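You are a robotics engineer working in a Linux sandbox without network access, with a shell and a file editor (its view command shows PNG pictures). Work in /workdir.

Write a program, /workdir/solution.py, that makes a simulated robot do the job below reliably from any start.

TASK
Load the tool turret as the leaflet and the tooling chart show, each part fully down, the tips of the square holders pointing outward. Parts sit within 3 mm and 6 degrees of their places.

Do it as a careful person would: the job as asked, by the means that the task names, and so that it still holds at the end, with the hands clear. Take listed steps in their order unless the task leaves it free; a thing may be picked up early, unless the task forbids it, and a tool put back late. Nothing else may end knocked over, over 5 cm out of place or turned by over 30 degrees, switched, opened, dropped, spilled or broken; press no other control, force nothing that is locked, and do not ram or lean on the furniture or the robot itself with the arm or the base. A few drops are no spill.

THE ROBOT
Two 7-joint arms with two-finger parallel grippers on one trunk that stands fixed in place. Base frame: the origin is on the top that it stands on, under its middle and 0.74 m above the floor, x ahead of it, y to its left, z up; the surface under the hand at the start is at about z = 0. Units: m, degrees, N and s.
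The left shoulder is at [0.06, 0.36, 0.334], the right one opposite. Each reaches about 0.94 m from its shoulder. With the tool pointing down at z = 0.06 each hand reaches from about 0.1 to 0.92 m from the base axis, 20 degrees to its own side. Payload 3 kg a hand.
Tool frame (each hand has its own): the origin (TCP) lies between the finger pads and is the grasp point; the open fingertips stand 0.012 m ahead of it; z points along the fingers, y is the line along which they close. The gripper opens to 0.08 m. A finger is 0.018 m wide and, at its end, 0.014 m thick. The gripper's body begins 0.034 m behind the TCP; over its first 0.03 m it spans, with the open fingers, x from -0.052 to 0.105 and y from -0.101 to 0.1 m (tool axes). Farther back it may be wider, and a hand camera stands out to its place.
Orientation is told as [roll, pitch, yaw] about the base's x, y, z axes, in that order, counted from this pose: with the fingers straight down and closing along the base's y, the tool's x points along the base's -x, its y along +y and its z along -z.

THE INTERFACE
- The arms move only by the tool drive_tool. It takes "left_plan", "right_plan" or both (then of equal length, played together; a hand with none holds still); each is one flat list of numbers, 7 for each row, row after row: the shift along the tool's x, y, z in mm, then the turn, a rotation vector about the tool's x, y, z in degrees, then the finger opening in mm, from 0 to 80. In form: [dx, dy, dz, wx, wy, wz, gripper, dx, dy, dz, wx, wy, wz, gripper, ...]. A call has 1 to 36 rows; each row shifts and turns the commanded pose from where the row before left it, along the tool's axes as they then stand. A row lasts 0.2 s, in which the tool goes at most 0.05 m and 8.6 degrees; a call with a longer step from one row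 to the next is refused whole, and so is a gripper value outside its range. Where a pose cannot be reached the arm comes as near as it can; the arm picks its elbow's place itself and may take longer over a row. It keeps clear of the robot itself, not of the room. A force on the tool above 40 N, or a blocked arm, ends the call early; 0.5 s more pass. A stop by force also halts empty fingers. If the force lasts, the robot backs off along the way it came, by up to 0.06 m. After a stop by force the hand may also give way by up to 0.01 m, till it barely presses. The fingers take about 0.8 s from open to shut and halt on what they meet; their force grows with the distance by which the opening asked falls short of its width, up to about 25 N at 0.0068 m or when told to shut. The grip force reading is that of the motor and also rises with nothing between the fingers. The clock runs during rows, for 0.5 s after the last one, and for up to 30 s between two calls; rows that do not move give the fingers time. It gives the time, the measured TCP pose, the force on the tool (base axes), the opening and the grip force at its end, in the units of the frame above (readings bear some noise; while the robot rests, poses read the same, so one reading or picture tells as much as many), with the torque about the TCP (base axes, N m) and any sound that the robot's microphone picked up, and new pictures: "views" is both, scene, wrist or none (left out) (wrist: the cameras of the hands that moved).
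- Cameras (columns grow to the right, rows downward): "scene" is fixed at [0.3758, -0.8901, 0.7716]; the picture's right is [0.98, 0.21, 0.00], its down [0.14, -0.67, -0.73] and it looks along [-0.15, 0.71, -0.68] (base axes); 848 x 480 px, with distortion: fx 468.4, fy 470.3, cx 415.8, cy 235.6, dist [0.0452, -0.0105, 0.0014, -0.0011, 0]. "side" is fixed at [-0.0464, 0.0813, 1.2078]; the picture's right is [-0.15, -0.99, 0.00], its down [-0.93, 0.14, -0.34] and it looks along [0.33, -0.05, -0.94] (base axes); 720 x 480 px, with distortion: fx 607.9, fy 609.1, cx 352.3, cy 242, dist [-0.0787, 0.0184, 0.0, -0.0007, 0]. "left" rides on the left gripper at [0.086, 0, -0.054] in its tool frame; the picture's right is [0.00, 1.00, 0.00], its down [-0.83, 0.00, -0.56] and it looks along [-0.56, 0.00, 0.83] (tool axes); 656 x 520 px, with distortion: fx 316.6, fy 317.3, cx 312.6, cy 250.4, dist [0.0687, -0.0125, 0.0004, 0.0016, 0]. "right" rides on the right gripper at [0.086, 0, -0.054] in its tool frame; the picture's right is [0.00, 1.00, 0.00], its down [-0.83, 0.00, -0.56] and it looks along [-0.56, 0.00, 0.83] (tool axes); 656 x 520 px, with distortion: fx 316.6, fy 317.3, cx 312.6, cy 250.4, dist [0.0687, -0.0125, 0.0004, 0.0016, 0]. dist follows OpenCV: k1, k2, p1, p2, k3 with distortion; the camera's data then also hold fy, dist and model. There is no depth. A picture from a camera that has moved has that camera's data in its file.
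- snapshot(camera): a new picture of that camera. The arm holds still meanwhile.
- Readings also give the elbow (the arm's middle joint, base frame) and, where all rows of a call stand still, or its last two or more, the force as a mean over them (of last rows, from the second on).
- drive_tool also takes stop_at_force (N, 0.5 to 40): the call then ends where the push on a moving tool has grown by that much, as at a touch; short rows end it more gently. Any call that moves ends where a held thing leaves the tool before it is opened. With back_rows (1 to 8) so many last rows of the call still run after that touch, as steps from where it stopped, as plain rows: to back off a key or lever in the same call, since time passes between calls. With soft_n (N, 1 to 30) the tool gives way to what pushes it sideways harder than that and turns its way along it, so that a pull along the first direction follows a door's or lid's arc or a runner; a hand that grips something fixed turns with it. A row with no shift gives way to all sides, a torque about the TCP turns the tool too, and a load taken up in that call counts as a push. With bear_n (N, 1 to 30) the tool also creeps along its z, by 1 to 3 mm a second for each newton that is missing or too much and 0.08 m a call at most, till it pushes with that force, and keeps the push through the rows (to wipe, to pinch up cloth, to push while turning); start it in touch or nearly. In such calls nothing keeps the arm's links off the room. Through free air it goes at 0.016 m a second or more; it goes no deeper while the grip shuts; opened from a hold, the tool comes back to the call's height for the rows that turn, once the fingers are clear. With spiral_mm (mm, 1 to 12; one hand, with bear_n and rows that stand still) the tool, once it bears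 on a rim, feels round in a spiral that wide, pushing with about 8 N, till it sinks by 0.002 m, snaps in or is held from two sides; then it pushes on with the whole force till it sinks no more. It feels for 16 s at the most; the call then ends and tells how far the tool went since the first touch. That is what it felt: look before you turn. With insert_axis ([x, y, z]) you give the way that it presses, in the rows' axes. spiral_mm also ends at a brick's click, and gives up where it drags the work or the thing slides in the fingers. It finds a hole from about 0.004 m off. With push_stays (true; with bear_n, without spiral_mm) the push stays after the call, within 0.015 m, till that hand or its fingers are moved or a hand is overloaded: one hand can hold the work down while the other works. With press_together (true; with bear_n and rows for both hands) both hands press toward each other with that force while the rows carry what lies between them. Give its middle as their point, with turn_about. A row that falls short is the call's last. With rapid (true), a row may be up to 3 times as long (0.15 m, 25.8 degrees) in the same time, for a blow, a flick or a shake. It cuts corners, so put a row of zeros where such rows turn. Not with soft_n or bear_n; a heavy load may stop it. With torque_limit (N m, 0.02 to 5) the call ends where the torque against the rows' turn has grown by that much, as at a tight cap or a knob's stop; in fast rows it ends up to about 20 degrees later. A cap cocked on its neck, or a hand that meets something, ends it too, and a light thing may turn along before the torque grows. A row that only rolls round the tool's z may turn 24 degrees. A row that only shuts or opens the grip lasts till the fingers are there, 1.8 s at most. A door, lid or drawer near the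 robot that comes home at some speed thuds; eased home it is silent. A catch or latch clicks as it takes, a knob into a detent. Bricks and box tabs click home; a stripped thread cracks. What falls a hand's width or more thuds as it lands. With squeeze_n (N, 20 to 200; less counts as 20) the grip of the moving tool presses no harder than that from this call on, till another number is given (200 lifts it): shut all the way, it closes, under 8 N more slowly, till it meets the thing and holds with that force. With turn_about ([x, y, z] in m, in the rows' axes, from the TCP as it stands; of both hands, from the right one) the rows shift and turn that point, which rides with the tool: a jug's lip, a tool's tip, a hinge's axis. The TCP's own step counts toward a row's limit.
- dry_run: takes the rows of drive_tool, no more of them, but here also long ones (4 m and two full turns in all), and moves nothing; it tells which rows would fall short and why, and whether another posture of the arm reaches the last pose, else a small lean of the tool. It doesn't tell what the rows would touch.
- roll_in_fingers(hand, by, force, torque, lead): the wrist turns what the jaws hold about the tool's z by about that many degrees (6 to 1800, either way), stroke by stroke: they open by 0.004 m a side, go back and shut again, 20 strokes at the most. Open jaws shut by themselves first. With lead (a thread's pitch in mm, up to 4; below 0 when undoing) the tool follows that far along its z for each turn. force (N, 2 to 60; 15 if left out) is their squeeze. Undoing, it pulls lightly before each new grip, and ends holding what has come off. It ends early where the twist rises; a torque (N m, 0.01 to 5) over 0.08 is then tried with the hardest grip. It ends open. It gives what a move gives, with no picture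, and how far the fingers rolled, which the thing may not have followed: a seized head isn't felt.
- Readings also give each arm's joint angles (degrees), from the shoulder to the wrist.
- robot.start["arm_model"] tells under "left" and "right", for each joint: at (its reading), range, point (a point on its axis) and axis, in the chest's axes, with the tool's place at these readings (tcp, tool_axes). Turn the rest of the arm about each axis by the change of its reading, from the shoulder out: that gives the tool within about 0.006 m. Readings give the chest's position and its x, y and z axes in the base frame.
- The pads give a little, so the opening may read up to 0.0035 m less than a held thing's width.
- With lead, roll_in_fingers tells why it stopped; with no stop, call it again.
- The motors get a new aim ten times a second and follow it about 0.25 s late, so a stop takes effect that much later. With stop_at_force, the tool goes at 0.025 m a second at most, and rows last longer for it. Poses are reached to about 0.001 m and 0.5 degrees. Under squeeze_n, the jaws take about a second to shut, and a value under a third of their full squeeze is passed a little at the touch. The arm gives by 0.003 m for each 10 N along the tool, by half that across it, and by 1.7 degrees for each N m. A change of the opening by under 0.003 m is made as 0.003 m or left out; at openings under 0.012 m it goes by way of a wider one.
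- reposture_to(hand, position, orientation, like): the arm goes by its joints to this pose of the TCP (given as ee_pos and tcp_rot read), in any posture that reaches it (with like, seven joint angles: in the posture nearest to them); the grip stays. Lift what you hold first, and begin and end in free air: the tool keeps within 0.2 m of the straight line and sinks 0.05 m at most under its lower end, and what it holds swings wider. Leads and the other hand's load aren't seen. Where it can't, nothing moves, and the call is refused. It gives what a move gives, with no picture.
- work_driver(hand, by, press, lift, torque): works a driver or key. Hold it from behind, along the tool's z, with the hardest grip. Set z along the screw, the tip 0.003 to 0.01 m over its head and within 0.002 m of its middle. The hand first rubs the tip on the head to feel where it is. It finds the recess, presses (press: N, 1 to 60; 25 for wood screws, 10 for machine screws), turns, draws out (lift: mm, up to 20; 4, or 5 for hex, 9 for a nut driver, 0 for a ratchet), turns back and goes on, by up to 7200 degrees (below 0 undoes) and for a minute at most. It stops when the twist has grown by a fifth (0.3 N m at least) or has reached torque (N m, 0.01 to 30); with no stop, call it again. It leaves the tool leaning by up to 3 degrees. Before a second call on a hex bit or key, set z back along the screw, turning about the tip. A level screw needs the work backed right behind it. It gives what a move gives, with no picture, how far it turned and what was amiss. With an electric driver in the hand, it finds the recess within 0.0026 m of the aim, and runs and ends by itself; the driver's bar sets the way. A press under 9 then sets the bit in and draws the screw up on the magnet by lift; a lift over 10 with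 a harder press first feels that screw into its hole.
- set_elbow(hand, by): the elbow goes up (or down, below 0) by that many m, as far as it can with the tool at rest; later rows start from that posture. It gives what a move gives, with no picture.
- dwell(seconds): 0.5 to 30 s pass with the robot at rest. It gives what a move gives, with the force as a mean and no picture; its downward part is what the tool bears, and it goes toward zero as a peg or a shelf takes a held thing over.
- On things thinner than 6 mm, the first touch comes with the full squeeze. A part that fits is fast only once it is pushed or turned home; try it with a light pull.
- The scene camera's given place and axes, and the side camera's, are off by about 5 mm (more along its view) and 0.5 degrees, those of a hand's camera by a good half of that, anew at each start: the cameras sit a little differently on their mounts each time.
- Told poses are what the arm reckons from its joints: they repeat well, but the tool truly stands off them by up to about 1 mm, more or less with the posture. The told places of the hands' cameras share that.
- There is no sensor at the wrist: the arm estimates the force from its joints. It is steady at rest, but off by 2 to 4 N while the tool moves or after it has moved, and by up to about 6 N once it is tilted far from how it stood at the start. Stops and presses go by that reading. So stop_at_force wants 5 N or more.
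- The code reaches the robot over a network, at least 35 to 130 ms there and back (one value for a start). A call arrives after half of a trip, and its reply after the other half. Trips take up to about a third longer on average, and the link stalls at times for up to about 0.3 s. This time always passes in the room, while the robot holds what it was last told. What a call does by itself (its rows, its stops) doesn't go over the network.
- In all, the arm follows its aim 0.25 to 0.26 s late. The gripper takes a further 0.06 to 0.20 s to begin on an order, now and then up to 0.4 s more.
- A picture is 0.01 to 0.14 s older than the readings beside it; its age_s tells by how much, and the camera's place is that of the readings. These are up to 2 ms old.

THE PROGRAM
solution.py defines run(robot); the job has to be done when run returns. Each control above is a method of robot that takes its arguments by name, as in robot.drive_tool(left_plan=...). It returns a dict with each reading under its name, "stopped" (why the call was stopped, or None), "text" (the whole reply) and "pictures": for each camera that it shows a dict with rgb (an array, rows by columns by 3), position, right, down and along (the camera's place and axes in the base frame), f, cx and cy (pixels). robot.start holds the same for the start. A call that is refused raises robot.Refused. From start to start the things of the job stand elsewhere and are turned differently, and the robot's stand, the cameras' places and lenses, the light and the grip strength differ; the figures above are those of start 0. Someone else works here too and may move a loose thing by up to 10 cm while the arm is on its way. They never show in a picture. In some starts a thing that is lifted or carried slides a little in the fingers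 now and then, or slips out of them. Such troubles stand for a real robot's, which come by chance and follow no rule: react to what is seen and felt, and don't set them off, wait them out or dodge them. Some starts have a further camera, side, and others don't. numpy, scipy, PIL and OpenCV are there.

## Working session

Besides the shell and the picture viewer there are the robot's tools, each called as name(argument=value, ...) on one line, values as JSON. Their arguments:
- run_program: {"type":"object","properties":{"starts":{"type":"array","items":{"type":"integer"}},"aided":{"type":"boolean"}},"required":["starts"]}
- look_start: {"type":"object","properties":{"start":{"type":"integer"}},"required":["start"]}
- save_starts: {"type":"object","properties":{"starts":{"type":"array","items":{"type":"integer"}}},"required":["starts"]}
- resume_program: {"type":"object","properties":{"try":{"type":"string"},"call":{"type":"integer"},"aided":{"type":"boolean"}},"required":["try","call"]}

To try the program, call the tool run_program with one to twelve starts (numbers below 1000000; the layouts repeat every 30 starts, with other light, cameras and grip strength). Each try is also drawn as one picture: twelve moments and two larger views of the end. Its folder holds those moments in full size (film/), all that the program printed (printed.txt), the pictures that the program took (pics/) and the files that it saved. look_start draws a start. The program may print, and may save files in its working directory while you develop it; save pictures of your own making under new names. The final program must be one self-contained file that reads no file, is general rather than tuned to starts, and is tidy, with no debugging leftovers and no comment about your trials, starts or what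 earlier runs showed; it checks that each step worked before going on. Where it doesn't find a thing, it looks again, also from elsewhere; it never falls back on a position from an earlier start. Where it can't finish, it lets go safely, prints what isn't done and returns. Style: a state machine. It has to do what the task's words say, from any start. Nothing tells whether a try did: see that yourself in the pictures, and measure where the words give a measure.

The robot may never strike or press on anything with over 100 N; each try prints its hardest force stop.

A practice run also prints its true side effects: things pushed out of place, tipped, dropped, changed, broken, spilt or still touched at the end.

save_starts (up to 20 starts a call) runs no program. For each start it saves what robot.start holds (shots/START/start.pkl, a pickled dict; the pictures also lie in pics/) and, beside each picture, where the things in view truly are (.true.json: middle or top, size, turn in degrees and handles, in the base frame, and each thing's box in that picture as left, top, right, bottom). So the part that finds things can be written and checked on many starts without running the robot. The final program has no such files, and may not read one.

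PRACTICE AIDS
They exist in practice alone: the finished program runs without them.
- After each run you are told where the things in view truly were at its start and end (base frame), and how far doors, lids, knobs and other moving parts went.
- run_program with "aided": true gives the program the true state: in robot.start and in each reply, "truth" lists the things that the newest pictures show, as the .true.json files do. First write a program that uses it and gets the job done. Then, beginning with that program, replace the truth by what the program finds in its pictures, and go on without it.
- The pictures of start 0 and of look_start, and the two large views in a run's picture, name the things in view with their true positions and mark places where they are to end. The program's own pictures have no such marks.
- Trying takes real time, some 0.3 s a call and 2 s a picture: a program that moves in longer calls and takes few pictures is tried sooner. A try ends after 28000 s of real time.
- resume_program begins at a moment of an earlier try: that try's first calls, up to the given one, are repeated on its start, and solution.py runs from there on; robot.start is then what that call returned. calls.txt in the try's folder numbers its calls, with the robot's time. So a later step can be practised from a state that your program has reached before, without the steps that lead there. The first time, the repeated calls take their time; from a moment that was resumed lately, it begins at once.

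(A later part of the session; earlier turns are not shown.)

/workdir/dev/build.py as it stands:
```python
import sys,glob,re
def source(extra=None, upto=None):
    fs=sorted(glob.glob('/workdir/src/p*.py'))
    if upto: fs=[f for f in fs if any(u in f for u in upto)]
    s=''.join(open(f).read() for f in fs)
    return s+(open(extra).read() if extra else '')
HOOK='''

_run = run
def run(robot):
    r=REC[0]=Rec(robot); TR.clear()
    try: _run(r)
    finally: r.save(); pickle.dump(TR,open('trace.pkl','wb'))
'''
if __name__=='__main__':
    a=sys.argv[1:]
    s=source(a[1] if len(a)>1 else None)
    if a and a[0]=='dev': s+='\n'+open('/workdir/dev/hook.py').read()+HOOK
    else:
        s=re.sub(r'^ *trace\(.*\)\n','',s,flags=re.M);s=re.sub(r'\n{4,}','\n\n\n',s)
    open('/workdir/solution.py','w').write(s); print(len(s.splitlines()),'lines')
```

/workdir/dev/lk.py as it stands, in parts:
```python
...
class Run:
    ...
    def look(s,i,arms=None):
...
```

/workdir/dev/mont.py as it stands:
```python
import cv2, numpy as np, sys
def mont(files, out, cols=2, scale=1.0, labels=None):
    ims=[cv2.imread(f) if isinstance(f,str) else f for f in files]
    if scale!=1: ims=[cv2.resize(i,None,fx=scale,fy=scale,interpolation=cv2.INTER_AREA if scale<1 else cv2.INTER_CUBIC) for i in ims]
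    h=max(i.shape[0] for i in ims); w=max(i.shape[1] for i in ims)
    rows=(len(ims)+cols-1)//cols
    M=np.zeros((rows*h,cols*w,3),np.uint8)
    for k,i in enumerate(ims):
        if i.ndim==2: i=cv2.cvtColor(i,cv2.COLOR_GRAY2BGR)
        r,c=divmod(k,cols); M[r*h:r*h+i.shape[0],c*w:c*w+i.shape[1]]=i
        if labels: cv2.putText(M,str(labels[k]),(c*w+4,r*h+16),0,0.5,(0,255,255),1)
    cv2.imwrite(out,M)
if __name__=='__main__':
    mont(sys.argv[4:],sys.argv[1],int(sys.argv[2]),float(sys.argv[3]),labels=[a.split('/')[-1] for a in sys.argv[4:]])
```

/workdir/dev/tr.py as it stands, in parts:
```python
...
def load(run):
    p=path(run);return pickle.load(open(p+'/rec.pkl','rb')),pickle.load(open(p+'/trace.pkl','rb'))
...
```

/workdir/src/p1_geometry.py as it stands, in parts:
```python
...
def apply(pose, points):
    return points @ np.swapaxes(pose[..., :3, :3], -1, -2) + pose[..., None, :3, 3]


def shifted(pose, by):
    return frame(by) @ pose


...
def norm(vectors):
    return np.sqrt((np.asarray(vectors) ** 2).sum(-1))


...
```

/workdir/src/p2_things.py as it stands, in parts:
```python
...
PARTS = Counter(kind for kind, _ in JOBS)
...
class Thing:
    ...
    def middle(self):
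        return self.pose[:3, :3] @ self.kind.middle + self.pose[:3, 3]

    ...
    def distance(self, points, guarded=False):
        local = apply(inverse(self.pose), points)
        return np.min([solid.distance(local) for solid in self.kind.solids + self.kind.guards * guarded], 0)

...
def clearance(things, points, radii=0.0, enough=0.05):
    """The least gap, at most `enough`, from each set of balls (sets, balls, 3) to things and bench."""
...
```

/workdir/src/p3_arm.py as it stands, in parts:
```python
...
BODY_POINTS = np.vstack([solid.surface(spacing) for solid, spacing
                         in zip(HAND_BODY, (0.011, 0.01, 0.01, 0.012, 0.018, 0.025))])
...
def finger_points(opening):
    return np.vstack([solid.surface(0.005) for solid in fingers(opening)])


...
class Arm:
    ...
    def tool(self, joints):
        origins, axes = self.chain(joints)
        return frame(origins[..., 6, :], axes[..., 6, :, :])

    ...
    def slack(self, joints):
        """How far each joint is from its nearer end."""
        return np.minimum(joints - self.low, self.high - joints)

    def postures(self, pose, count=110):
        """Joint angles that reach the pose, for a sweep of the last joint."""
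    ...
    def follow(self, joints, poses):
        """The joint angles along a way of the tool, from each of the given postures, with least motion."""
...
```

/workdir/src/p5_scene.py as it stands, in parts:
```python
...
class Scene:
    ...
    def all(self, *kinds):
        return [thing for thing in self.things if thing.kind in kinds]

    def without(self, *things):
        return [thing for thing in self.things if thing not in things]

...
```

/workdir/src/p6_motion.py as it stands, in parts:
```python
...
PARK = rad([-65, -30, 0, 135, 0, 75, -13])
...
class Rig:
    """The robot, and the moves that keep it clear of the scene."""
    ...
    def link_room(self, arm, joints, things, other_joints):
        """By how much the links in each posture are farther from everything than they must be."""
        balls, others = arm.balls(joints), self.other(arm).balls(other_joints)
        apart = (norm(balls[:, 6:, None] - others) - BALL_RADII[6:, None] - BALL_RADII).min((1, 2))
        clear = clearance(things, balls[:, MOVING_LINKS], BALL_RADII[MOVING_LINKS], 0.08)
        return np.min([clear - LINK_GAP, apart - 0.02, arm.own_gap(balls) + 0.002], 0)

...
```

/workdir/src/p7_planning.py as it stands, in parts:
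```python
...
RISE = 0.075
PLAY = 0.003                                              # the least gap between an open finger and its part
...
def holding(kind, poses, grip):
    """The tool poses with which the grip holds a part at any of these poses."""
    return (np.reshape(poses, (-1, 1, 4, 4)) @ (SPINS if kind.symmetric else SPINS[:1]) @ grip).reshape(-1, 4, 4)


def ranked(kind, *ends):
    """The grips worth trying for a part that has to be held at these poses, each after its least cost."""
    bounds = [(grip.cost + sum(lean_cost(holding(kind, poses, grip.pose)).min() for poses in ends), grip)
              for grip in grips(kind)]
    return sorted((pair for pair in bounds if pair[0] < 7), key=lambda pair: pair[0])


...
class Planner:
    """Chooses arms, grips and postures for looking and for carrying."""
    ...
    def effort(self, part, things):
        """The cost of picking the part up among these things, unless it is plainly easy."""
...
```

```bash
cd /workdir; sed -n 50,64p runs/016_start4/calls.txt | cut -c1-260; sed -n 52,64p runs/016_start3/calls.txt | cut -c1-260; cat dev/hook.py; cat dev/lk.py; ls runs/016_start4 runs/016_start4/film
```

```text
50 94.3 s snapshot
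51 97.2 s reposture_to
52 97.3 s snapshot
53 99.3 s reposture_to
54 99.3 s snapshot
55 111.4 s drive_tool
56 113.2 s reposture_to
57 116.0 s reposture_to
58 118.8 s reposture_to
59 118.8 s snapshot
60 119.8 s drive_tool
61 122.2 s reposture_to
62 124.7 s reposture_to
63 124.8 s snapshot
64 127.1 s reposture_to
52 97.8 s snapshot
53 100.1 s reposture_to
54 100.1 s snapshot
55 113.1 s drive_tool
56 116.5 s reposture_to
57 116.6 s snapshot
58 117.5 s drive_tool
59 121.1 s drive_tool
60 121.1 s snapshot
61 124.1 s drive_tool
62 126.8 s reposture_to
63 126.9 s snapshot
64 130.1 s reposture_to
"""Recorder proxy for development runs."""
import pickle, time, numpy as np
class Rec:
    def __init__(s,robot):
        s._r=robot; s.start=robot.start; s.Refused=robot.Refused; s.log=[('start',{},s._slim(robot.start),0,0)]; s.n=0; s.t0=time.time()
    def _slim(s,r):
        r=dict(r)
        if 'pictures' in r: r['pictures']={c:{k:v for k,v in p.items() if k!='rgb'} for c,p in r['pictures'].items()}
        return r
    def __getattr__(s,name):
        f=getattr(s._r,name)
        def call(**kw):
            t=time.time()
            try: r=f(**kw)
            except s.Refused as e:
                s.log.append((name,kw,str(e),t-s.t0,time.time()-t)); raise
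            s.log.append((name,kw,s._slim(r),t-s.t0,time.time()-t)); return r
        return call
    def save(s): pickle.dump(s.log,open('rec.pkl','wb'))

TR=[];REC=[None]
def slim(x):
    n=type(x).__name__
    if n=='Thing': return (x.kind.name,x.pose.copy())
    if n=='Verdict': return np.array(x,float)
    if n=='Scene': return dict(things=[slim(t) for t in x.things],bench=None if x.bench is None else x.bench.kind.vertices)
    if n=='View': return dict(arm=x.arm.name,mount=x.arm.mount.copy(),white=x.arm.white,load=slim(x.arm.load))
    if n=='Plan': return dict(cost=x.cost,arm=x.arm.name,part=slim(x.part),width=x.width,tool=x.pick.tool,hover=x.pick.hover,goal=x.goal,job=x.job and x.job[1])
    if isinstance(x,np.ndarray): return x.copy()
    return x
def trace(*a):
    TR.append((len(REC[0].log)-1,time.process_time(),*map(slim,a)))
"""Rebuild the looks of a recorded run."""
import sys,time,os,glob,pickle;sys.path.insert(0,'/workdir/dev')
from build import source
from mont import mont
import tr as TRM
TRACE=[]
def trace(*a): TRACE.append(a)
exec(compile(source(),'sol','exec'))
np.set_printoptions(precision=2,suppress=True,linewidth=190)
KINDS={k.name:k for k in [*PARTS,*FURNITURE,MAST,FOOT]}
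class Run:
    def __init__(s,run):
        s.p=TRM.path(run);s.L,s.T=TRM.load(run)
        files=[f for f in sorted(glob.glob(s.p+'/pics/*.png'),key=lambda f:int(os.path.basename(f).split('_')[0])) if not os.path.basename(f).startswith('000_')]
        idx=[i for i,l in enumerate(s.L) if l[0]=='snapshot'];s.files=dict(zip(idx,files));s.snaps={t[0]:t for t in s.T if t[2]=='snap'}
    def look(s,i,arms=None):
        _,_,_,v,scn=s.snaps[i];j=i
        while s.L[j][0]=='snapshot' or isinstance(s.L[j][2],str): j-=1
        own=arms is None
        arms=arms or [Arm(h,s.L[0][2]) for h in('left','right')]
        for a in arms: a.read(s.L[j][2])
        k=int(v['arm']=='right');arm=arms[k]
        if own: arm.mount=v['mount'];arm.white=v['white']
        arm.load=v['load'] and Thing(KINDS[v['load'][0]],v['load'][1])
        p=dict(s.L[i][2]['pictures'][arm.name]);p['rgb']=cv2.imread(s.files[i])[:,:,::-1].copy()
        view=View(arm,arms[1-k],p)
        if arm.white is not None: view.develop()
        sc=Scene(arms);sc.things[:]=[Thing(KINDS[n],P) for n,P in scn['things'] if n in KINDS];sc.things+=[Thing(prop(t.kind),t.pose) for t in sc.all(*BOARDS)]
        if scn['bench'] is not None:
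            lo,hi=scn['bench'].min(0),scn['bench'].max(0);sc.bench=Thing(Kind('bench',[box(lo[0],hi[0],lo[1],hi[1],-0.001,0,'bench')]));sc.things.append(Thing(Kind('wall',[box(hi[0]+0.015,1,lo[1],hi[1],0,0.9)])))
        view.truth=s.L[i][2].get('truth') or []
        return view,sc,arm
def draw(view,things,z=1,crop=None,dots=True,others=None):
    im=np.ascontiguousarray(cv2.resize(view.rgb[:,:,::-1],None,fx=z,fy=z,interpolation=cv2.INTER_CUBIC));m=cv2.resize(view.open*1,None,fx=z,fy=z,interpolation=0)==0;im[m]=im[m]*0.7
    for t in things if dots else []:
        p,n,c=view.outline(t,others or things)
        for u,v in ((view.project(apply(t.pose,p))+0.5)*z).astype(int): im[v,u]=(0,255,0) if t.kind in PARTS else (255,0,255)
    if crop: x,y,w,h=(int(c*z) for c in crop);im=im[y:y+h,x:x+w]
    return im
if __name__=='__main__':
    r=Run(sys.argv[1]);ims=[]
    full='-f' in sys.argv
    for i in [int(x) for x in sys.argv[2:] if x[0]!='-']:
        v,sc,arm=r.look(i);th=sc.things+([Thing(arm.load.kind,v.tool@arm.load.pose)] if arm.load else [])
        ims.append(draw(v,th) if full else draw(v,th,2,(215,200,200,290)))
    mont(ims,'/workdir/view/a.png',3 if full else 4)
runs/016_start4:
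calls.txt
film
film.png
pics
printed.txt
rec.pkl
solution.py
trace.pkl

runs/016_start4/film:
00_0s.png
01_23s.png
02_46s.png
03_92s.png
04_127s.png
05_166s.png
06_210s.png
07_264s.png
08_347s.png
09_406s.png
10_520s.png
11_622s.png
```

```bash
cd /workdir/dev; cat > tt.py <<'E'
"""truth of a named thing over the calls: tt.py RUN name from to"""
import sys,numpy as np
from tr import load
L,T=load(sys.argv[1]);name=sys.argv[2];lo,hi=int(sys.argv[3]),int(sys.argv[4])
for i in range(lo,hi+1):
    r=L[i][2]
    if isinstance(r,str): print(i,L[i][0],'REFUSED');continue
    tr=[(np.round(np.array(t['centre'])*1000).astype(int).tolist(),t.get('tilt'),t.get('yaw',t.get('turn'))) for t in (r.get('truth') or []) if name in t['name']]
    print(i,L[i][0],r.get('clock'),r.get('left_ee_pos'),r.get('right_ee_pos'),r.get('sound') or '',tr)
E
python tt.py 016_start4 square 50 60; python tt.py 016_start3 square 52 61; python - <<'E'
from tr import load
L,T=load('016_start4')
for i in (56,57,58): print(L[i][2]['text'][:900]);print()
E
```

```text
50 snapshot None None None  [([242, 470, 33], 0, -67.0), ([130, -73, 33], 0, 173.0)]
51 reposture_to 97.2 [0.3238, 0.0284, 0.1622] [0.227, -0.7168, 0.4221]  [([242, 470, 33], 0, -67.0), ([130, -73, 33], 0, 173.0)]
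52 snapshot None None None  [([242, 470, 33], 0, -67.0), ([130, -73, 33], 0, 173.0)]
53 reposture_to 99.3 [0.3405, 0.0002, 0.1657] [0.227, -0.7168, 0.4221]  [([242, 470, 33], 0, -67.0), ([130, -73, 33], 0, 173.0)]
54 snapshot None None None  [([242, 470, 33], 0, -67.0), ([130, -73, 33], 0, 173.0)]
55 drive_tool 111.4 [0.3404, 0.0006, 0.1661] [0.2271, -0.7168, 0.4221]  [([242, 470, 33], 0, -67.0), ([130, -73, 33], 0, 173.0)]
56 reposture_to 113.2 [0.3409, -0.0, 0.2266] [0.227, -0.7168, 0.4221]  [([242, 470, 33], 0, -67.0), ([130, -73, 33], 0, 173.0)]
57 reposture_to 116.0 [0.5574, 0.3597, 0.1886] [0.2272, -0.7167, 0.4221]  [([242, 470, 33], 0, -67.0), ([130, -73, 33], 0, 173.0)]
58 reposture_to 118.8 [0.2364, 0.4826, 0.1269] [0.2271, -0.7167, 0.4221]  [([213, 469, 34], 174, -6.0), ([130, -73, 33], 0, 173.0)]
59 snapshot None None None  [([216, 470, 33], 176, -6.0), ([130, -73, 33], 0, 173.0)]
60 drive_tool 119.8 [0.2362, 0.4823, 0.1385] [0.2271, -0.7167, 0.4221]  [([215, 471, 33], 179, -6.0), ([130, -73, 33], 0, 173.0)]
52 snapshot None None None  [([542, 189, 33], 0, -134.0), ([174, -168, 33], 0, 155.0)]
53 reposture_to 100.1 [0.3079, -0.1101, 0.1619] [0.2266, -0.7172, 0.4225]  [([542, 189, 33], 0, -134.0), ([174, -168, 33], 0, 155.0)]
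54 snapshot None None None  [([542, 189, 33], 0, -134.0), ([174, -168, 33], 0, 155.0)]
55 drive_tool 113.1 [0.3081, -0.1099, 0.162] [0.2266, -0.7172, 0.4225]  [([542, 189, 33], 0, -134.0), ([174, -168, 33], 0, 155.0)]
56 reposture_to 116.5 [0.5389, 0.2081, 0.134] [0.2267, -0.7172, 0.4225]  [([542, 189, 33], 0, -134.0), ([174, -168, 33], 0, 155.0)]
57 snapshot None None None  [([542, 189, 33], 0, -134.0), ([174, -168, 33], 0, 155.0)]
58 drive_tool 117.5 [0.539, 0.2082, 0.1339] [0.2266, -0.7172, 0.4225]  [([542, 189, 33], 0, -134.0), ([174, -168, 33], 0, 155.0)]
59 drive_tool 121.1 [0.539, 0.2084, 0.0593] [0.2267, -0.7172, 0.4225]  [([506, 90, 20], 90, -100.0), ([174, -168, 33], 0, 155.0)]
60 snapshot None None None  [([506, 90, 20], 90, -100.0), ([174, -168, 33], 0, 155.0)]
61 drive_tool 124.1 [0.5389, 0.2091, 0.22] [0.2267, -0.7172, 0.4225]  [([506, 90, 20], 90, -100.0), ([174, -168, 33], 0, 155.0)]
clock: 113.2
left_ee_pos: [0.3409, -0.0, 0.2266]
left_tcp_rot: [0.1, 16.0, 0.6]
left_force: [-1.9, 0.8, 0.5]
left_wrist_torque: [0.02, -0.24, 0.06]
left_width: 0.0559
left_finger_force: 0.1
left_joint angles: [34.1, -1.4, 14.0, 135.4, 14.5, 57.6, 39.7]
left_elbow: [0.109, 0.303, 0.652]
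right_ee_pos: [0.227, -0.7168, 0.4221]
right_tcp_rot: [-0.2, -0.1, -51.9]
right_force: [2.5, -0.1, -1.4]
right_wrist_torque: [0.01, 0.35, 0.04]
right_width: 0.0801
right_finger_force: 0.1
right_joint angles: [-64.9, -30.1, 0.1, 135.1, -0.1, 74.8, -13.0]
right_elbow: [0.0227, -0.2809, 0.6491]
chest position: [0.0002, 0.0002, 0.334]
chest axes: [[1.0, 0.0, 0.0], [0.0, 1.0, 0.0], [0.0, 0.0, 1.0]]

clock: 116.0
left_ee_pos: [0.5574, 0.3597, 0.1886]
left_tcp_rot: [25.7, -16.9, -29.1]
left_force: [-1.2, 0.2, -0.2]
left_wrist_torque: [-0.03, -0.05, -0.05]
left_width: 0.0559
left_finger_force: 0.1
left_joint angles: [6.7, 1.4, -10.8, 146.1, -69.7, 13.3, 36.9]
left_elbow: [0.15, 0.3649, 0.6481]
right_ee_pos: [0.2272, -0.7167, 0.4221]
right_tcp_rot: [-0.2, -0.1, -51.9]
right_force: [2.6, -0.3, -1.3]
right_wrist_torque: [0.04, 0.35, 0.06]
right_width: 0.0801
right_finger_force: 0.0
right_joint angles: [-64.9, -30.1, 0.1, 135.1, -0.1, 74.8, -13.0]
right_elbow: [0.0227, -0.2809, 0.6491]
chest position: [0.0002, 0.0002, 0.334]
chest axes: [[1.0, 0.0001, 0.0], [-0.0001, 1.0, 0.0], [0.0, 0.0, 1.0]]

clock: 118.8
left_ee_pos: [0.2364, 0.4826, 0.1269]
left_tcp_rot: [0.2, -15.1, -66.6]
left_force: [-1.5, -0.2, -0.2]
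left_wrist_torque: [-0.03, -0.03, -0.11]
left_width: 0.0559
left_finger_force: 0.1
left_joint angles: [-54.3, 3.9, -2.2, 157.0, -153.4, -29.9, 32.5]
left_elbow: [0.1179, 0.4462, 0.6441]
right_ee_pos: [0.2271, -0.7167, 0.4221]
right_tcp_rot: [-0.2, -0.1, -51.9]
right_force: [1.4, -0.5, -0.9]
right_wrist_torque: [0.01, 0.29, 0.04]
right_width: 0.0801
right_finger_force: 0.0
right_joint angles: [-64.9, -30.1, 0.1, 135.1, -0.1, 74.8, -13.0]
right_elbow: [0.0227, -0.2809, 0.6491]
chest position: [0.0002, 0.0002, 0.334]
chest axes: [[1.0, 0.0001, 0.0], [-0.0001, 1.0, 0.0], [0.0, 0.0, 1.0]]
```

```bash
cd /workdir/dev; python lk.py 016_start4 59 140 143 273 -f
```

```text
Traceback (most recent call last):
  File "/workdir/dev/lk.py", line 44, in <module>
    v,sc,arm=r.look(i);th=sc.things+([Thing(arm.load.kind,v.tool@arm.load.pose)] if arm.load else [])
             ~~~~~~^^^
  File "/workdir/dev/lk.py", line 17, in look
    _,_,_,v,scn=s.snaps[i];j=i
                ~~~~~~~^^^
KeyError: 273
```

```bash
cd /workdir/dev; for s in 8 13; do echo "#### $s"; python tr.py 016_start$s -q; cat ../runs/016_start$s/printed.txt | head -5; done; python lk.py 016_start4 59 140 143 -f
```

```text
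#### 8
52 == PLAN square holder [434. 140.  32.] tilt 0 left lean 0 cost 1.6 job 1 q [ 28   5   2 148   0  27  13]
68 lower short 0.4 [-0.4  1.6 -4.8] the force on the to
71 == PLAN square holder [ 260. -128.   32.] tilt 0 left lean 0 cost 3.9 job 6 q [ 57  18  10 128  -6  34   3]
89 lower short -1.1 [-3.4  1.4  0.7] 
92 == PLAN red stopper [ 316. -472.   22.] tilt 0 right lean 30 cost 2.9 job 3 q [-22  -3  -7 158  12  54  11]
103 flange 1.28 err[0.7 0.9 0.3] tilt 0.4/0
111 lower short 0.2 [-2.5 -0.8  9.2] 
114 == PLAN red stopper [207. 145.  22.] tilt 0 right lean 0 cost 1.3 job 8 q [ 61  18  12 132  -7  31 -58]
130 lower short -0.0 [-1.1 -2.2  7. ] 
133 == PLAN round holder [ 409. -174.   34.] tilt 0 left lean 0 cost 1.6 job 2 q [ 36  32  23 107 -17  44 -10]
155 lower short 0.1 [-0.7  0.3 -4. ] the force on the to
158 == PLAN round holder [112. 145.  34.] tilt 0 right lean 15 cost 1.9 job 4 q [ 48  16  33 134  10  35  70]
180 lower short -1.0 [ 0.5 -4.5  4.1] 
183 == PLAN round holder [ 175. -181.   34.] tilt 0 left lean 0 cost 1.9 job 5 q [ 50  21  28 126 -17  36 -47]
198 STOP stopped (left hand): the held thing left the tool; the commanded pose is now the measured 
198 --RECOVER cpu 77 real 475
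199 --REVIEW cpu 77 real 477
210 == PLAN round holder [195. -87.  34.] tilt 0 left lean 0 cost 2.2 job 5 q [ 64   8   9 144  -2  29 -51]
231 lower short -0.1 [ 0.3  1.9 -2.8] the force on the to
234 == PLAN None
234 --REVIEW cpu 83 real 539
272 == PLAN None
272 --REVIEW cpu 88 real 594
312 == PLAN None
312 --REVIEW cpu 93 real 649
349 == PLAN None
349 --LET_GO cpu 98 real 699
calls 351 cpu 98 real 703
carry: the left arm was stopped (stopped (left hand): the held thing left the tool; the commanded pose is now the measured one)
Not done: round holder in station 7, sleeve in station 2, sleeve in station 5, stock stop in station 7, boring bar in station 4, reamer in station 5, twist drill in station 2
#### 13
55 == PLAN round holder [ 183. -270.   34.] tilt 0 left lean 15 cost 2.3 job None q [ 53  31  25 114   0  29 -56]
77 lower short 0.2 [-1.6  1.8 -0.9] he force on the too
80 == PLAN square holder [170. -52.  32.] tilt 0 left lean 0 cost 2.2 job 1 q [  66    3   10  152   -1   25 -108]
97 lower short -0.2 [ 4.2  0.7 -0.5] 
100 == PLAN red stopper [ 181. -123.   22.] tilt 0 left lean 0 cost 1.6 job 3 q [ 67  14   8 138  -4  28  63]
119 lower short -0.4 [-0.9  2.5  3.1] the force on the to
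122 == PLAN red stopper [ 460. -512.   22.] tilt 0 right lean 15 cost 4.4 job 8 q [-27   9   7 141  -8  44 -11]
133 confirm red stopper [-0.97  0.    0.01] moved [-3.9 -1.3  0. ] err[ 28.1 -95.6   0. ] tilt 0.0/0
133 confirm red stopper [-0.97  0.    0.01] moved [-3.9 -1.3  0. ] err[ 28.1 -95.6   0. ] tilt 0.0/0
133 --RECOVER cpu 79 real 407
134 --REVIEW cpu 79 real 409
140 confirm red stopper [-0.99  0.    0.  ] moved [ 2.2 -2.4  0. ] err[ 34.2 -96.7   0. ] tilt 0.0/0
140 == PLAN red stopper [ 429. -418.   22.] tilt 0 right lean 30 cost 3.5 job 8 q [-16  10   6 140   3  60   5]
146 flange 0.82 err[ 0.6 -0.4  0. ] tilt 0.0/0
149 flange 2.12 err[ 0.4 -1.1  0. ] tilt 0.2/0
157 lower short -1.3 [ 0.7 -0.5  4.1] 
160 == PLAN square holder [ 118. -533.   20.] tilt 90 right lean 60 cost 9.8 job 6 q [-12  71 -82 157  68 126 -23]
184 lower short 0.1 [-1.7  1.8  2.4] 
187 == PLAN round holder [471. -58.  34.] tilt 0 left lean 0 cost 1.8 job 2 q [ 23  25  23 119 -15  39  69]
209 lower short 0.3 [0.4 3.1 5.6] 
212 == PLAN round holder [ 452. -293.   34.] tilt 0 left lean 0 cost 1.4 job 4 q [53 53 10 68 -9 60 12]
228 lower short -0.2 [-0.5  0.1  2.1] 
231 == PLAN round holder [ 144. -615.   34.] tilt 0 right lean 30 cost 2.6 job 5 q [-60  -7  -6 160 -13  56 -10]
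254 lower short -0.1 [-0.6  1.   0.1] 
257 == PLAN round holder [501. 241.  34.] tilt 0 left lean 0 cost 1.3 job 7 q [ 10   6   5 146  -1  28 -43]
276 lower short 0.4 [-0.6  2.  -1.4] the force on the to
279 == PLAN sleeve [ 384. -546.   19.] tilt 0 right lean 30 cost 3.9 job 2 q [-40  10  12 140  -9  60  -5]
297 lower short -0.7 [1.1 0.3 3.1] 
300 == PLAN sleeve [82. 20. 19.] tilt 0 right lean 45 cost 5.4 job 5 q [ 49   8  21 148  51  54  29]
calls 304 cpu 107 real 694
grip: a red stopper is not where it was
Traceback (most recent call last):
```

View /workdir/view/a.png

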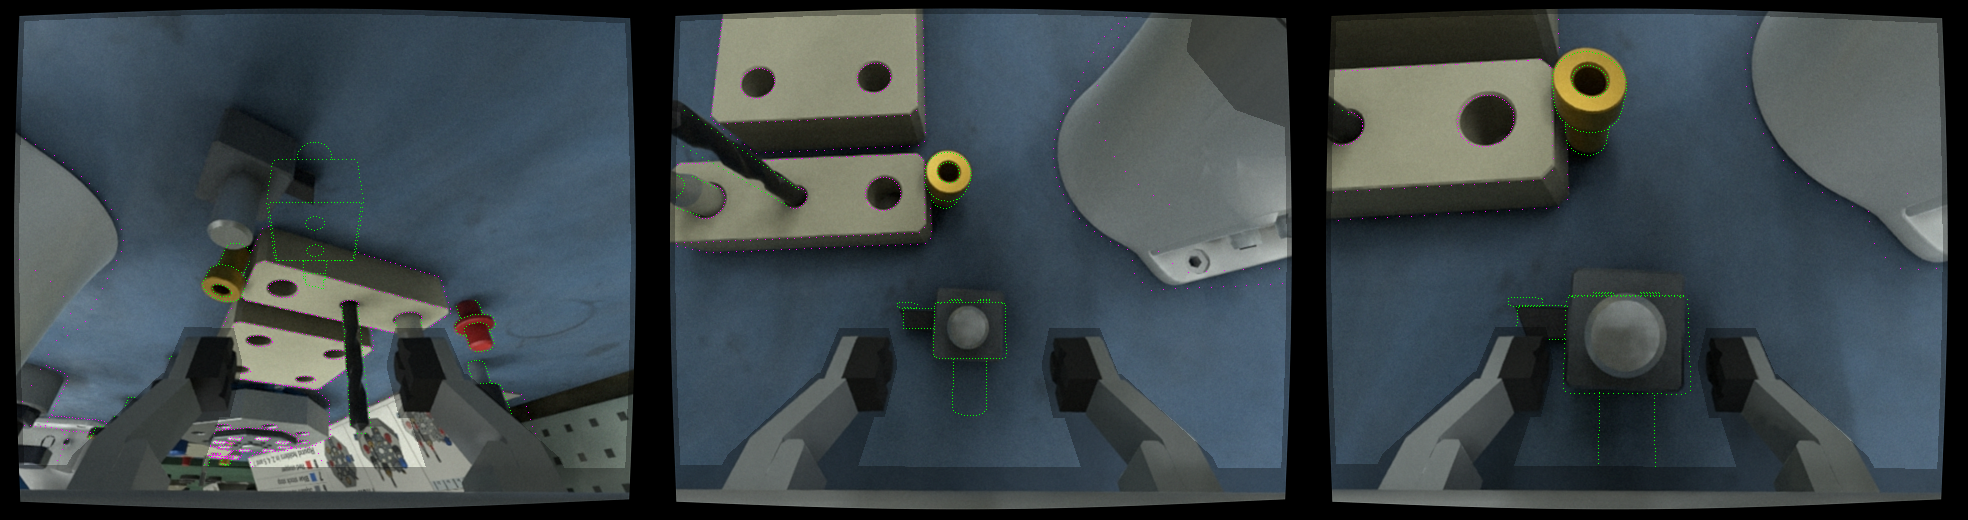

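```bash
cd /workdir/dev; cat why.py why2.py pl.py; python tr.py 016_start8 195 236 -l -s | head -60; python tt.py 016_start8 round 190 200
```

```text
import sys;sys.path.insert(0,'/workdir/dev')
from p1 import *
def why(s,kind,xy):
    rig,pl=setup(s);sc=rig.scene;part=min(sc.all(kind),key=lambda p:norm(p.middle[:2]-xy));things=sc.without(part)
    print('==',s,kind.name,part.middle,part.axis,'x',part.pose[:3,0],'effort',pl.effort(part,things))
    P=apply(part.pose,kind.surface);print('  near',[(t.kind.name,round(t.distance(P).min()*1000)) for t in things if t.distance(P).min()<0.07])
    rows=[]
    for b,g in ranked(kind,part.pose):
        tools=holding(kind,part.pose,g.pose);tools=tools[tools[:,2,2]<0.05]
        for t in tools:
            gaps=[min(clearance(things,apply(shifted(t,h*Z),pts)[None])[0]-least for h in(0,0.02,RISE)) for pts,least in((finger_points(g.width+2*PLAY),0.0012),(BODY_POINTS,0.006))]
            if min(gaps)<-0.02: continue
            for a in rig.arms:
                q=a.postures(t,40)
                if len(q):
                    rm=rig.link_room(a,q,things,PARK);k=rm.argmax();B=a.balls(q[k:k+1])
                    rows.append((min(*gaps,rm[k]),gaps[0],gaps[1],rm[k],a.own_gap(B)[0],a.name,deg(t),g.width,np.round(g.pose[:3,3]*1000),np.round(np.degrees(q[k]))))
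    rows.sort(key=lambda r:-r[0])
    for r in rows[:5]: print('  ',np.round(np.array(r[:5])*1000,1),*r[5:])
for a in sys.argv[1:]:
    {'13':lambda:why(13,SQUARE,(0.125,-0.542)),'22':lambda:why(22,STOP,(0,0)),'3':lambda:why(3,STOP,(0,0)),'4':lambda:why(4,SLEEVE,(0.213,0.382)),'8':lambda:why(8,SQUARE,(0.256,-0.117))}[a]()
import sys;sys.path.insert(0,'/workdir/dev')
from p1 import *
def why(s,kind,xy):
    rig,pl=setup(s);sc=rig.scene;part=min(sc.all(kind),key=lambda p:norm(p.middle[:2]-xy));things=sc.without(part)
    print([(t.kind.name,np.round(t.middle*1000)) for t in things if norm(t.middle-part.middle)<0.2])
    rows=[]
    for b,g in ranked(kind,part.pose):
        tools=holding(kind,part.pose,g.pose);tools=tools[tools[:,2,2]<0.05]
        fg=np.min([clearance(things,apply(shifted(tools,h*Z),finger_points(g.width+2*PLAY))) for h in(0,0.02)],0)-0.0012
        for t,f in zip(tools[fg>-0.002],fg[fg>-0.002]):
            P=np.vstack([apply(shifted(t,h*Z),BODY_POINTS) for h in(0,0.02,RISE)]);bg=min([(o.distance(P,True).min()-0.006,o.kind.name) for o in things if norm(o.middle-part.middle)<0.35]+[(P[:,2].min()-0.006,'bench')])
            for a in rig.arms:
                q=a.postures(t,60)
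                if len(q):
                    rm=rig.link_room(a,q,things,PARK);way=a.follow(q,[shifted(t,z*Z) for z in np.linspace(0,RISE,4)]);sl=np.degrees(a.slack(way).min((1,2)));sw=norm(np.diff(way,axis=1)).max(1)
                    k=np.minimum(rm*1000,np.minimum(sl-3,(0.22-sw)*30)).argmax()
                    rows.append((a.name,deg(t),round(f*1000,1),round(bg[0]*1000,1),bg[1],round(rm[k]*1000,1),round(sl[k]),round(sw[k],2),g.width,np.round(np.degrees(q[k]))))
    for name in('left','right'):
      for lo,hi in((0,12),(12,25),(25,40),(40,55),(55,90)):
        R=sorted([r for r in rows if r[0]==name and lo<=r[1]<hi],key=lambda r:-min(r[2],r[3],r[5],r[6]-3,(0.22-r[7])*30))
        for r in R[:1]: print('  ',*r)
for a in sys.argv[1:]:
    {'3':lambda:why(3,STOP,(0,0)),'4':lambda:why(4,SLEEVE,(0.213,0.382))}[a]()
from lk import *
rng=np.random.default_rng(0);out=[]
for run in sys.argv[1:]:
    r=Run(run);part=None;n=0;seen=Counter()
    for t in r.T:
        if t[2]=='plan': part=t[3] and t[3]['part']
        if t[2]=='state': st=t[3]
        if t[2]=='snap' and st in('APPROACH','GRIP','RELEASE') and not t[3]['load']:
            v,sc,arm=r.look(t[0]);K=KINDS[part[0]];th=min(sc.all(K),key=lambda t:norm(t.middle-v.tool[:3,3]))
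            key=(st,*np.round(th.middle,2));seen[key]+=1
            if seen[key]>2 or not v.shows(th,sc.things): continue
            P=th.pose
            for k in range(3):
                a=rng.uniform(0,6.28);th.pose=shifted(P,(k>0)*rng.uniform(0.012,0.05)*np.array([np.cos(a),np.sin(a),0]))
                if k and (sc.overlaps(th) or not v.shows(th,sc.things)): continue
                ver=sc.judge(th,[v]);ev=sc.evidence(K,[v],th.middle,0.003,[th],1.5)
                m2=ev.weigh(K.solids,th.pose[None])[2][0] if ev.views else 0
                out.append((run,t[0],st,K.name,k>0,ver.match,m2,ver.edges,norm((th.pose-P)[:3,3])))
pickle.dump(out,open(f'/tmp/pl_{sys.argv[1]}.pkl','wb'))
195 grip 0.039 0.0386
195 --LIFT cpu 77 real 469
197 measure [0.62 0.92 0.57] d [ 0.1 -0.4  0.2] rot 0.0 err[0.  0.2 0.3] tilt 0.4/1
197 --CARRY cpu 77 real 474
198 STOP stopped (left hand): the held thing left the tool; the commanded pose is now the measured 
198 --RECOVER cpu 77 real 475
199 --REVIEW cpu 77 real 477
210 socket round holder [257. 238.  40.] 0 [0. 0. 0.]
210 socket round holder [257. 314.  40.] 0 [0. 0. 0.]
210 socket round holder [333. 238.  40.] 0 [0. 0. 0.]
210 socket round holder [333. 314.  40.] 0 [0. 0. 0.]
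210 socket round holder [302. 422.  38.] 0 [0. 0. 0.]
210 socket round holder [281. -60.  98.] 0 [-0.34  0.61  0.17]
210 lead round holder [ 138. -251.   20.] 90 [0.82 0.91 0.68]
210 lead round holder [ 146. -265.   34.] 180 [0.59 0.8  0.23]
210 lead round holder [324. 184.  34.] 0 [0.26 0.9  0.12]
210 lead round holder [319. 185.  34.] 0 [0.25 0.89 0.16]
210 lead round holder [302. 108.  34.] 180 [0.16 0.89 0.16]
210 lead round holder [324. 183.  34.] 0 [0.28 0.9  0.13]
210 lead round holder [329. 212.  20.] 90 [0. 0. 0.]
210 lead round holder [324. 184.  34.] 0 [0.27 0.9  0.12]
210 lead round holder [328. 207.  20.] 90 [0.26 0.87 0.17]
210 settle round holder [ 138. -251.   19.] 90 [0.82 0.91 0.68] [0.82 0.91 0.68]
210 --CHOOSE cpu 80 real 492
210 == PLAN round holder [195. -87.  34.] tilt 0 left lean 0 cost 2.2 job 5 q [ 64   8   9 144  -2  29 -51]
210 --APPROACH cpu 81 real 492
217 --GRIP cpu 82 real 508
221 grip 0.039 0.0386
221 --LIFT cpu 82 real 514
223 measure [0.69 0.94 0.54] d [ 0.5  0.  -0.4] rot 0.0 err[-0.2 -0.1 -0. ] tilt 0.3/0
223 --CARRY cpu 82 real 518
225 --ALIGN cpu 82 real 521
226 measure [0.31 0.96 0.55] d [0.1 0.6 0.1] rot 0.0 err[ 0.5  0.2 -0.1] tilt 0.1/0
229 measure [0.31 0.97 0.5 ] d [ 0.3 -0.3  0.3] rot 0.0 err[ 0.5  0.  -0.9] tilt 0.1/0
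230 --LOWER cpu 82 real 532
231 lower short -0.1 [ 0.3  1.9 -2.8] the force on the to
231 --RELEASE cpu 82 real 533
234 --CHOOSE cpu 83 real 539
234 == PLAN None
234 --REVIEW cpu 83 real 539
calls 351 cpu 98 real 703
190 reposture_to 310.5 [0.1754, -0.18, 0.1319] [0.2266, -0.7158, 0.4216]  [([401, -61, 58], 0, 140.0), ([194, -88, 34], 0, 104.0), ([279, -61, 58], 0, -131.0), ([175, -181, 34], 0, 35.0)]
191 snapshot None None None  [([401, -61, 58], 0, 140.0), ([194, -88, 34], 0, 104.0), ([279, -61, 58], 0, -131.0), ([175, -181, 34], 0, 35.0)]
192 drive_tool 311.5 [0.1746, -0.1814, 0.1316] [0.2265, -0.7158, 0.4216]  [([401, -61, 58], 0, 140.0), ([194, -88, 34], 0, 104.0), ([279, -61, 58], 0, -131.0), ([175, -181, 34], 0, 35.0)]
193 drive_tool 315.1 [0.1747, -0.1816, 0.0571] [0.2265, -0.7158, 0.4216]  [([401, -61, 58], 0, 140.0), ([194, -88, 34], 0, 104.0), ([279, -61, 58], 0, -131.0), ([175, -181, 34], 0, 35.0)]
194 snapshot None None None  [([401, -61, 58], 0, 140.0), ([194, -88, 34], 0, 104.0), ([279, -61, 58], 0, -131.0), ([175, -181, 34], 0, 35.0)]
195 drive_tool 317.2 [0.1743, -0.1813, 0.0573] [0.2265, -0.7158, 0.4216]  [([401, -61, 58], 0, 140.0), ([194, -88, 34], 0, 104.0), ([279, -61, 58], 0, -131.0), ([175, -181, 34], 0, 35.0)]
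196 drive_tool 319.0 [0.1741, -0.1815, 0.1321] [0.2265, -0.7158, 0.4216]  [([401, -61, 58], 0, 140.0), ([194, -88, 34], 0, 104.0), ([279, -61, 58], 0, -131.0), ([174, -182, 109], 1, 35.0)]
197 snapshot None None None  [([401, -61, 58], 0, 140.0), ([194, -88, 34], 0, 104.0), ([279, -61, 58], 0, -131.0), ([174, -182, 109], 1, 35.0)]
198 reposture_to 320.4 [0.1984, -0.1747, 0.1388] [0.2266, -0.7158, 0.4216]  [([401, -61, 58], 0, 140.0), ([194, -88, 34], 0, 104.0), ([279, -61, 58], 0, -131.0), ([171, -242, 20], 90, -148.0)]
199 drive_tool 322.2 [0.1966, -0.1749, 0.2193] [0.2265, -0.7158, 0.4214]  [([401, -61, 58], 0, 140.0), ([194, -88, 34], 0, 104.0), ([279, -61, 58], 0, -131.0), ([138, -251, 20], 90, -146.0)]
200 reposture_to 323.8 [0.4631, 0.0284, 0.2714] [0.2273, -0.7155, 0.4216]  [([401, -61, 58], 0, 140.0), ([194, -88, 34], 0, 104.0), ([279, -61, 58], 0, -131.0), ([138, -251, 20], 90, -146.0)]
```

```bash
cd /workdir/dev; cat p1.py; cat > why3.py <<'E'
"""why no grip, in the scene of a run at a snapshot: why3.py RUN call kind x y"""
from lk import *
def deg(t): return round(np.degrees(np.arccos(-t[2,2])))
def rig_at(run,i):
    r=Run(run);i=max(k for k in r.snaps if k<=i);v,sc,arm=r.look(i)
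    class Rb: start=r.L[0][2];Refused=KeyError
    rig=Rig(Rb);rig.arms=sc.arms;rig.scene=sc
    for a in rig.arms: a.joints=PARK.copy();a.pose=a.tool(PARK);a.load=None
    return rig,Planner(rig)
def why(rig,pl,part):
    sc=rig.scene;things=sc.without(part);kind=part.kind
    print(part.kind.name,part.middle*1000,part.axis,[(t.kind.name,np.round(t.middle*1000)) for t in things if norm(t.middle-part.middle)<0.2],'effort',pl.effort(part,things))
    rows=[]
    for b,g in ranked(kind,part.pose):
        tools=holding(kind,part.pose,g.pose);tools=tools[tools[:,2,2]<0.05]
        fg=np.min([clearance(things,apply(shifted(tools,h*Z),finger_points(g.width+2*PLAY))) for h in(0,0.02)],0)-0.0012
        for t,f in zip(tools[fg>-0.004],fg[fg>-0.004]):
            P=np.vstack([apply(shifted(t,h*Z),BODY_POINTS) for h in(0,0.02,RISE)]);bg=min([(o.distance(P,True).min()-0.006,o.kind.name) for o in things if norm(o.middle-part.middle)<0.35]+[(P[:,2].min()-0.006,'bench')])
            for a in rig.arms:
                q=a.postures(t,60)
                if len(q):
                    rm=rig.link_room(a,q,things,PARK);way=a.follow(q,[shifted(t,z*Z) for z in np.linspace(0,RISE,4)]);sl=np.degrees(a.slack(way).min((1,2)));sw=norm(np.diff(way,axis=1)).max(1)
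                    k=np.minimum(rm*1000,np.minimum(sl-3,(0.22-sw)*30)).argmax()
                    rows.append((a.name,deg(t),round(f*1000,1),round(bg[0]*1000,1),bg[1],round(rm[k]*1000,1),round(sl[k]),round(sw[k],2),g.width,np.round(np.degrees(q[k]))))
    for name in('left','right'):
      for lo,hi in((0,12),(12,25),(25,40),(40,55),(55,90)):
        R=sorted([r for r in rows if r[0]==name and lo<=r[1]<hi],key=lambda r:-min(r[2],r[3],r[5],r[6]-3,(0.22-r[7])*30))
        for r in R[:1]: print('  ',*r)
if __name__=='__main__':
    rig,pl=rig_at(sys.argv[1],int(sys.argv[2]));xy=np.array(sys.argv[3:5],float)
    why(rig,pl,min(rig.scene.all(*PARTS),key=lambda p:norm(p.middle[:2]-xy)))
E
python why3.py 016_start8 234 0.138 -0.251; python lk.py 016_start8 $(python -c "
from lk import *
r=Run('016_start8');print(*[k for k in r.snaps if 199<k<=210])") -f
```

```text
"""Offline planner test on surveyed layouts."""
import sys,time,pickle;sys.path.insert(0,'/workdir/dev')
from build import source
from fake import Fake
def trace(*a): pass
exec(compile(source(upto=['p0','p1','p2','p3','p4','p5','p6','p7']),'sol','exec'))
np.set_printoptions(precision=3,suppress=True,linewidth=190)
KINDS={k.name:k for k in [*PARTS,*FURNITURE,MAST,FOOT]}
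def setup(s):
    rig=Rig(Fake(s,globals()));sc=rig.scene;th,b,T,_=pickle.load(open(f'/workdir/dev/scenes/{s}.pkl','rb'))
    sc.things[:]=[Thing(KINDS[n],p) for n,p in th if n in KINDS]
    sc.things+=[Thing(prop(t.kind),t.pose) for t in sc.all(*BOARDS)]
    lo,hi=b.min(0),b.max(0);sc.bench=Thing(Kind('bench',[box(lo[0],hi[0],lo[1],hi[1],-0.001,0)]));sc.things.append(Thing(Kind('wall',[box(hi[0]+0.015,1,lo[1],hi[1],0,0.9)])))
    for t in T:
        if t['name']=='blanking stopper' and t['tilt']>120:
            p=min(sc.all(STOPPER),key=lambda p:norm(p.middle-t['centre']));p.pose=p.pose@frame((0,0,0.044),turn(0,np.pi))
    for a in rig.arms: rig.robot._set(a.name,PARK);a.read(rig.robot.state)
    return rig,Planner(rig)
def deg(tool): return round(float(np.degrees(np.arccos(np.clip(-tool[2,2],-1,1)))))
def carry_out(rig,pl,plan,move):
    arm,part=plan.arm,plan.part
    if move: rig.park(rig.other(arm));arm.asked=plan.width+0.012;rig.set_fingers(arm,arm.asked);rig.travel(arm,plan.pick.hover);rig.glide(arm,plan.pick.tool)
    arm.opening=plan.width;rig.scene.things.remove(part);arm.load=Thing(part.kind,inverse(plan.pick.tool)@part.pose)
    if move: rig.set_fingers(arm,plan.width);rig.glide(arm,shifted(arm.pose,RISE*Z))
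    else: arm.joints=plan.pick.hover
    for k in range(4):
        end=pl.set_down(arm,plan.goal)
        if not end or k==3: raise Trouble('no set down %d'%k)
        try: rig.travel(arm,end.hover);break
        except NoWay: pass
    rig.glide(arm,end.tool)
    part.pose=end.tool@arm.load.pose;arm.load=None;rig.scene.things.append(part)
    if move: rig.glide(arm,shifted(arm.pose,RISE*Z))
    return f"{part.kind.name[:3]}{arm.name[0].upper()}{deg(plan.pick.tool)}/{deg(end.tool)}:{plan.cost:.1f}" +f'w{plan.width*1000:.0f}'*(part.kind.holds[0].width!=plan.width)+'!'*k if plan.cost>5.5 or deg(end.tool)>45 or k or part.kind.holds[0].width!=plan.width else part.kind.name[:3]
def solve(rig,pl,move=True):
    sc=rig.scene;out=[]
    for _ in range(40):
        placed=sc.placed();jobs=next(filter(None,[[j for j in st if j not in placed] for st in STEPS]),None)
        if not jobs: return out
        plan=pl.next_carry(jobs,placed)
        if not plan: return out+[f'STUCK {[(p.kind.name,p.middle,round(p.axis[2],2)) for p in sc.all(*[j[0] for j in jobs]) if p not in placed.values()]} {[j[1] for j in jobs]}']
        try: o=carry_out(rig,pl,plan,move)
        except Trouble as e:
            if plan.arm.load: return out+['TROUBLE',e]
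            out.append(f'!{e}');continue
        pl.shifts[plan.part]+=not plan.job
        out.append(o if plan.job else '['+o+f'>{round(np.degrees(np.arccos(np.clip(plan.part.axis[2],-1,1))))}]')
    return out+['LOOP']
if __name__=='__main__':
    for s in sys.argv[1:]:
        s=int(s.split('start')[-1])%30;t=time.time();rig,pl=setup(s)
        try: out=solve(rig,pl)
        except Trouble as e: out=['TROUBLE',e]
        print(s,f'{time.time()-t:.0f}s',len(rig.robot.calls),*out,flush=True)
round holder [ 138.31 -250.98   19.5 ] [ 0.56 -0.83  0.  ] [("arm's foot", array([  60., -360.,   75.])), ('holder stand', array([ 299., -276.,   19.]))] effort inf
   left 0 8.5 -46.6 arm's foot -30.4 55 0.09 0.02 [ 53.  44.  29. 113. -38.  34.  52.]
   left 21 0.5 -30.1 arm's foot 2.9 29 0.09 0.02 [ 71.  38.  13. 127.   6.  -4.  19.]
   left 33 -0.7 -20.5 arm's foot 9.8 12 0.09 0.02 [   8.   87.   68.  123. -132.   53.   97.]
   left 47 -1.1 -10.9 arm's foot 11.8 7 0.09 0.02 [  92.   38.   -8.  116. -157.   20.   13.]
   left 61 -0.7 -13.5 bench -16.9 10 0.09 0.02 [ -26.  -83.  116.  105. -147.   -3.   41.]
   right 0 8.5 -46.6 arm's foot -9.6 -24 1.27 0.02 [ 86.  15.  -7. 169. 155.   4. -20.]
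   right 21 0.5 -30.1 arm's foot 24.9 1 0.2 0.02 [ 59.  30.  18. 155. 150. -21. -20.]
   right 33 -0.7 -20.5 arm's foot 23.2 -3 0.23 0.02 [  5. -60. 119. 171.  76.  65.  86.]
   right 47 -1.1 -10.9 arm's foot 11.8 6 0.13 0.02 [ 19. -87. 123. 163.  76.  92. -92.]
   right 61 -0.7 -13.5 bench -16.9 4 0.16 0.02 [106.  24.  -8. 164. -35.  53.  19.]
```

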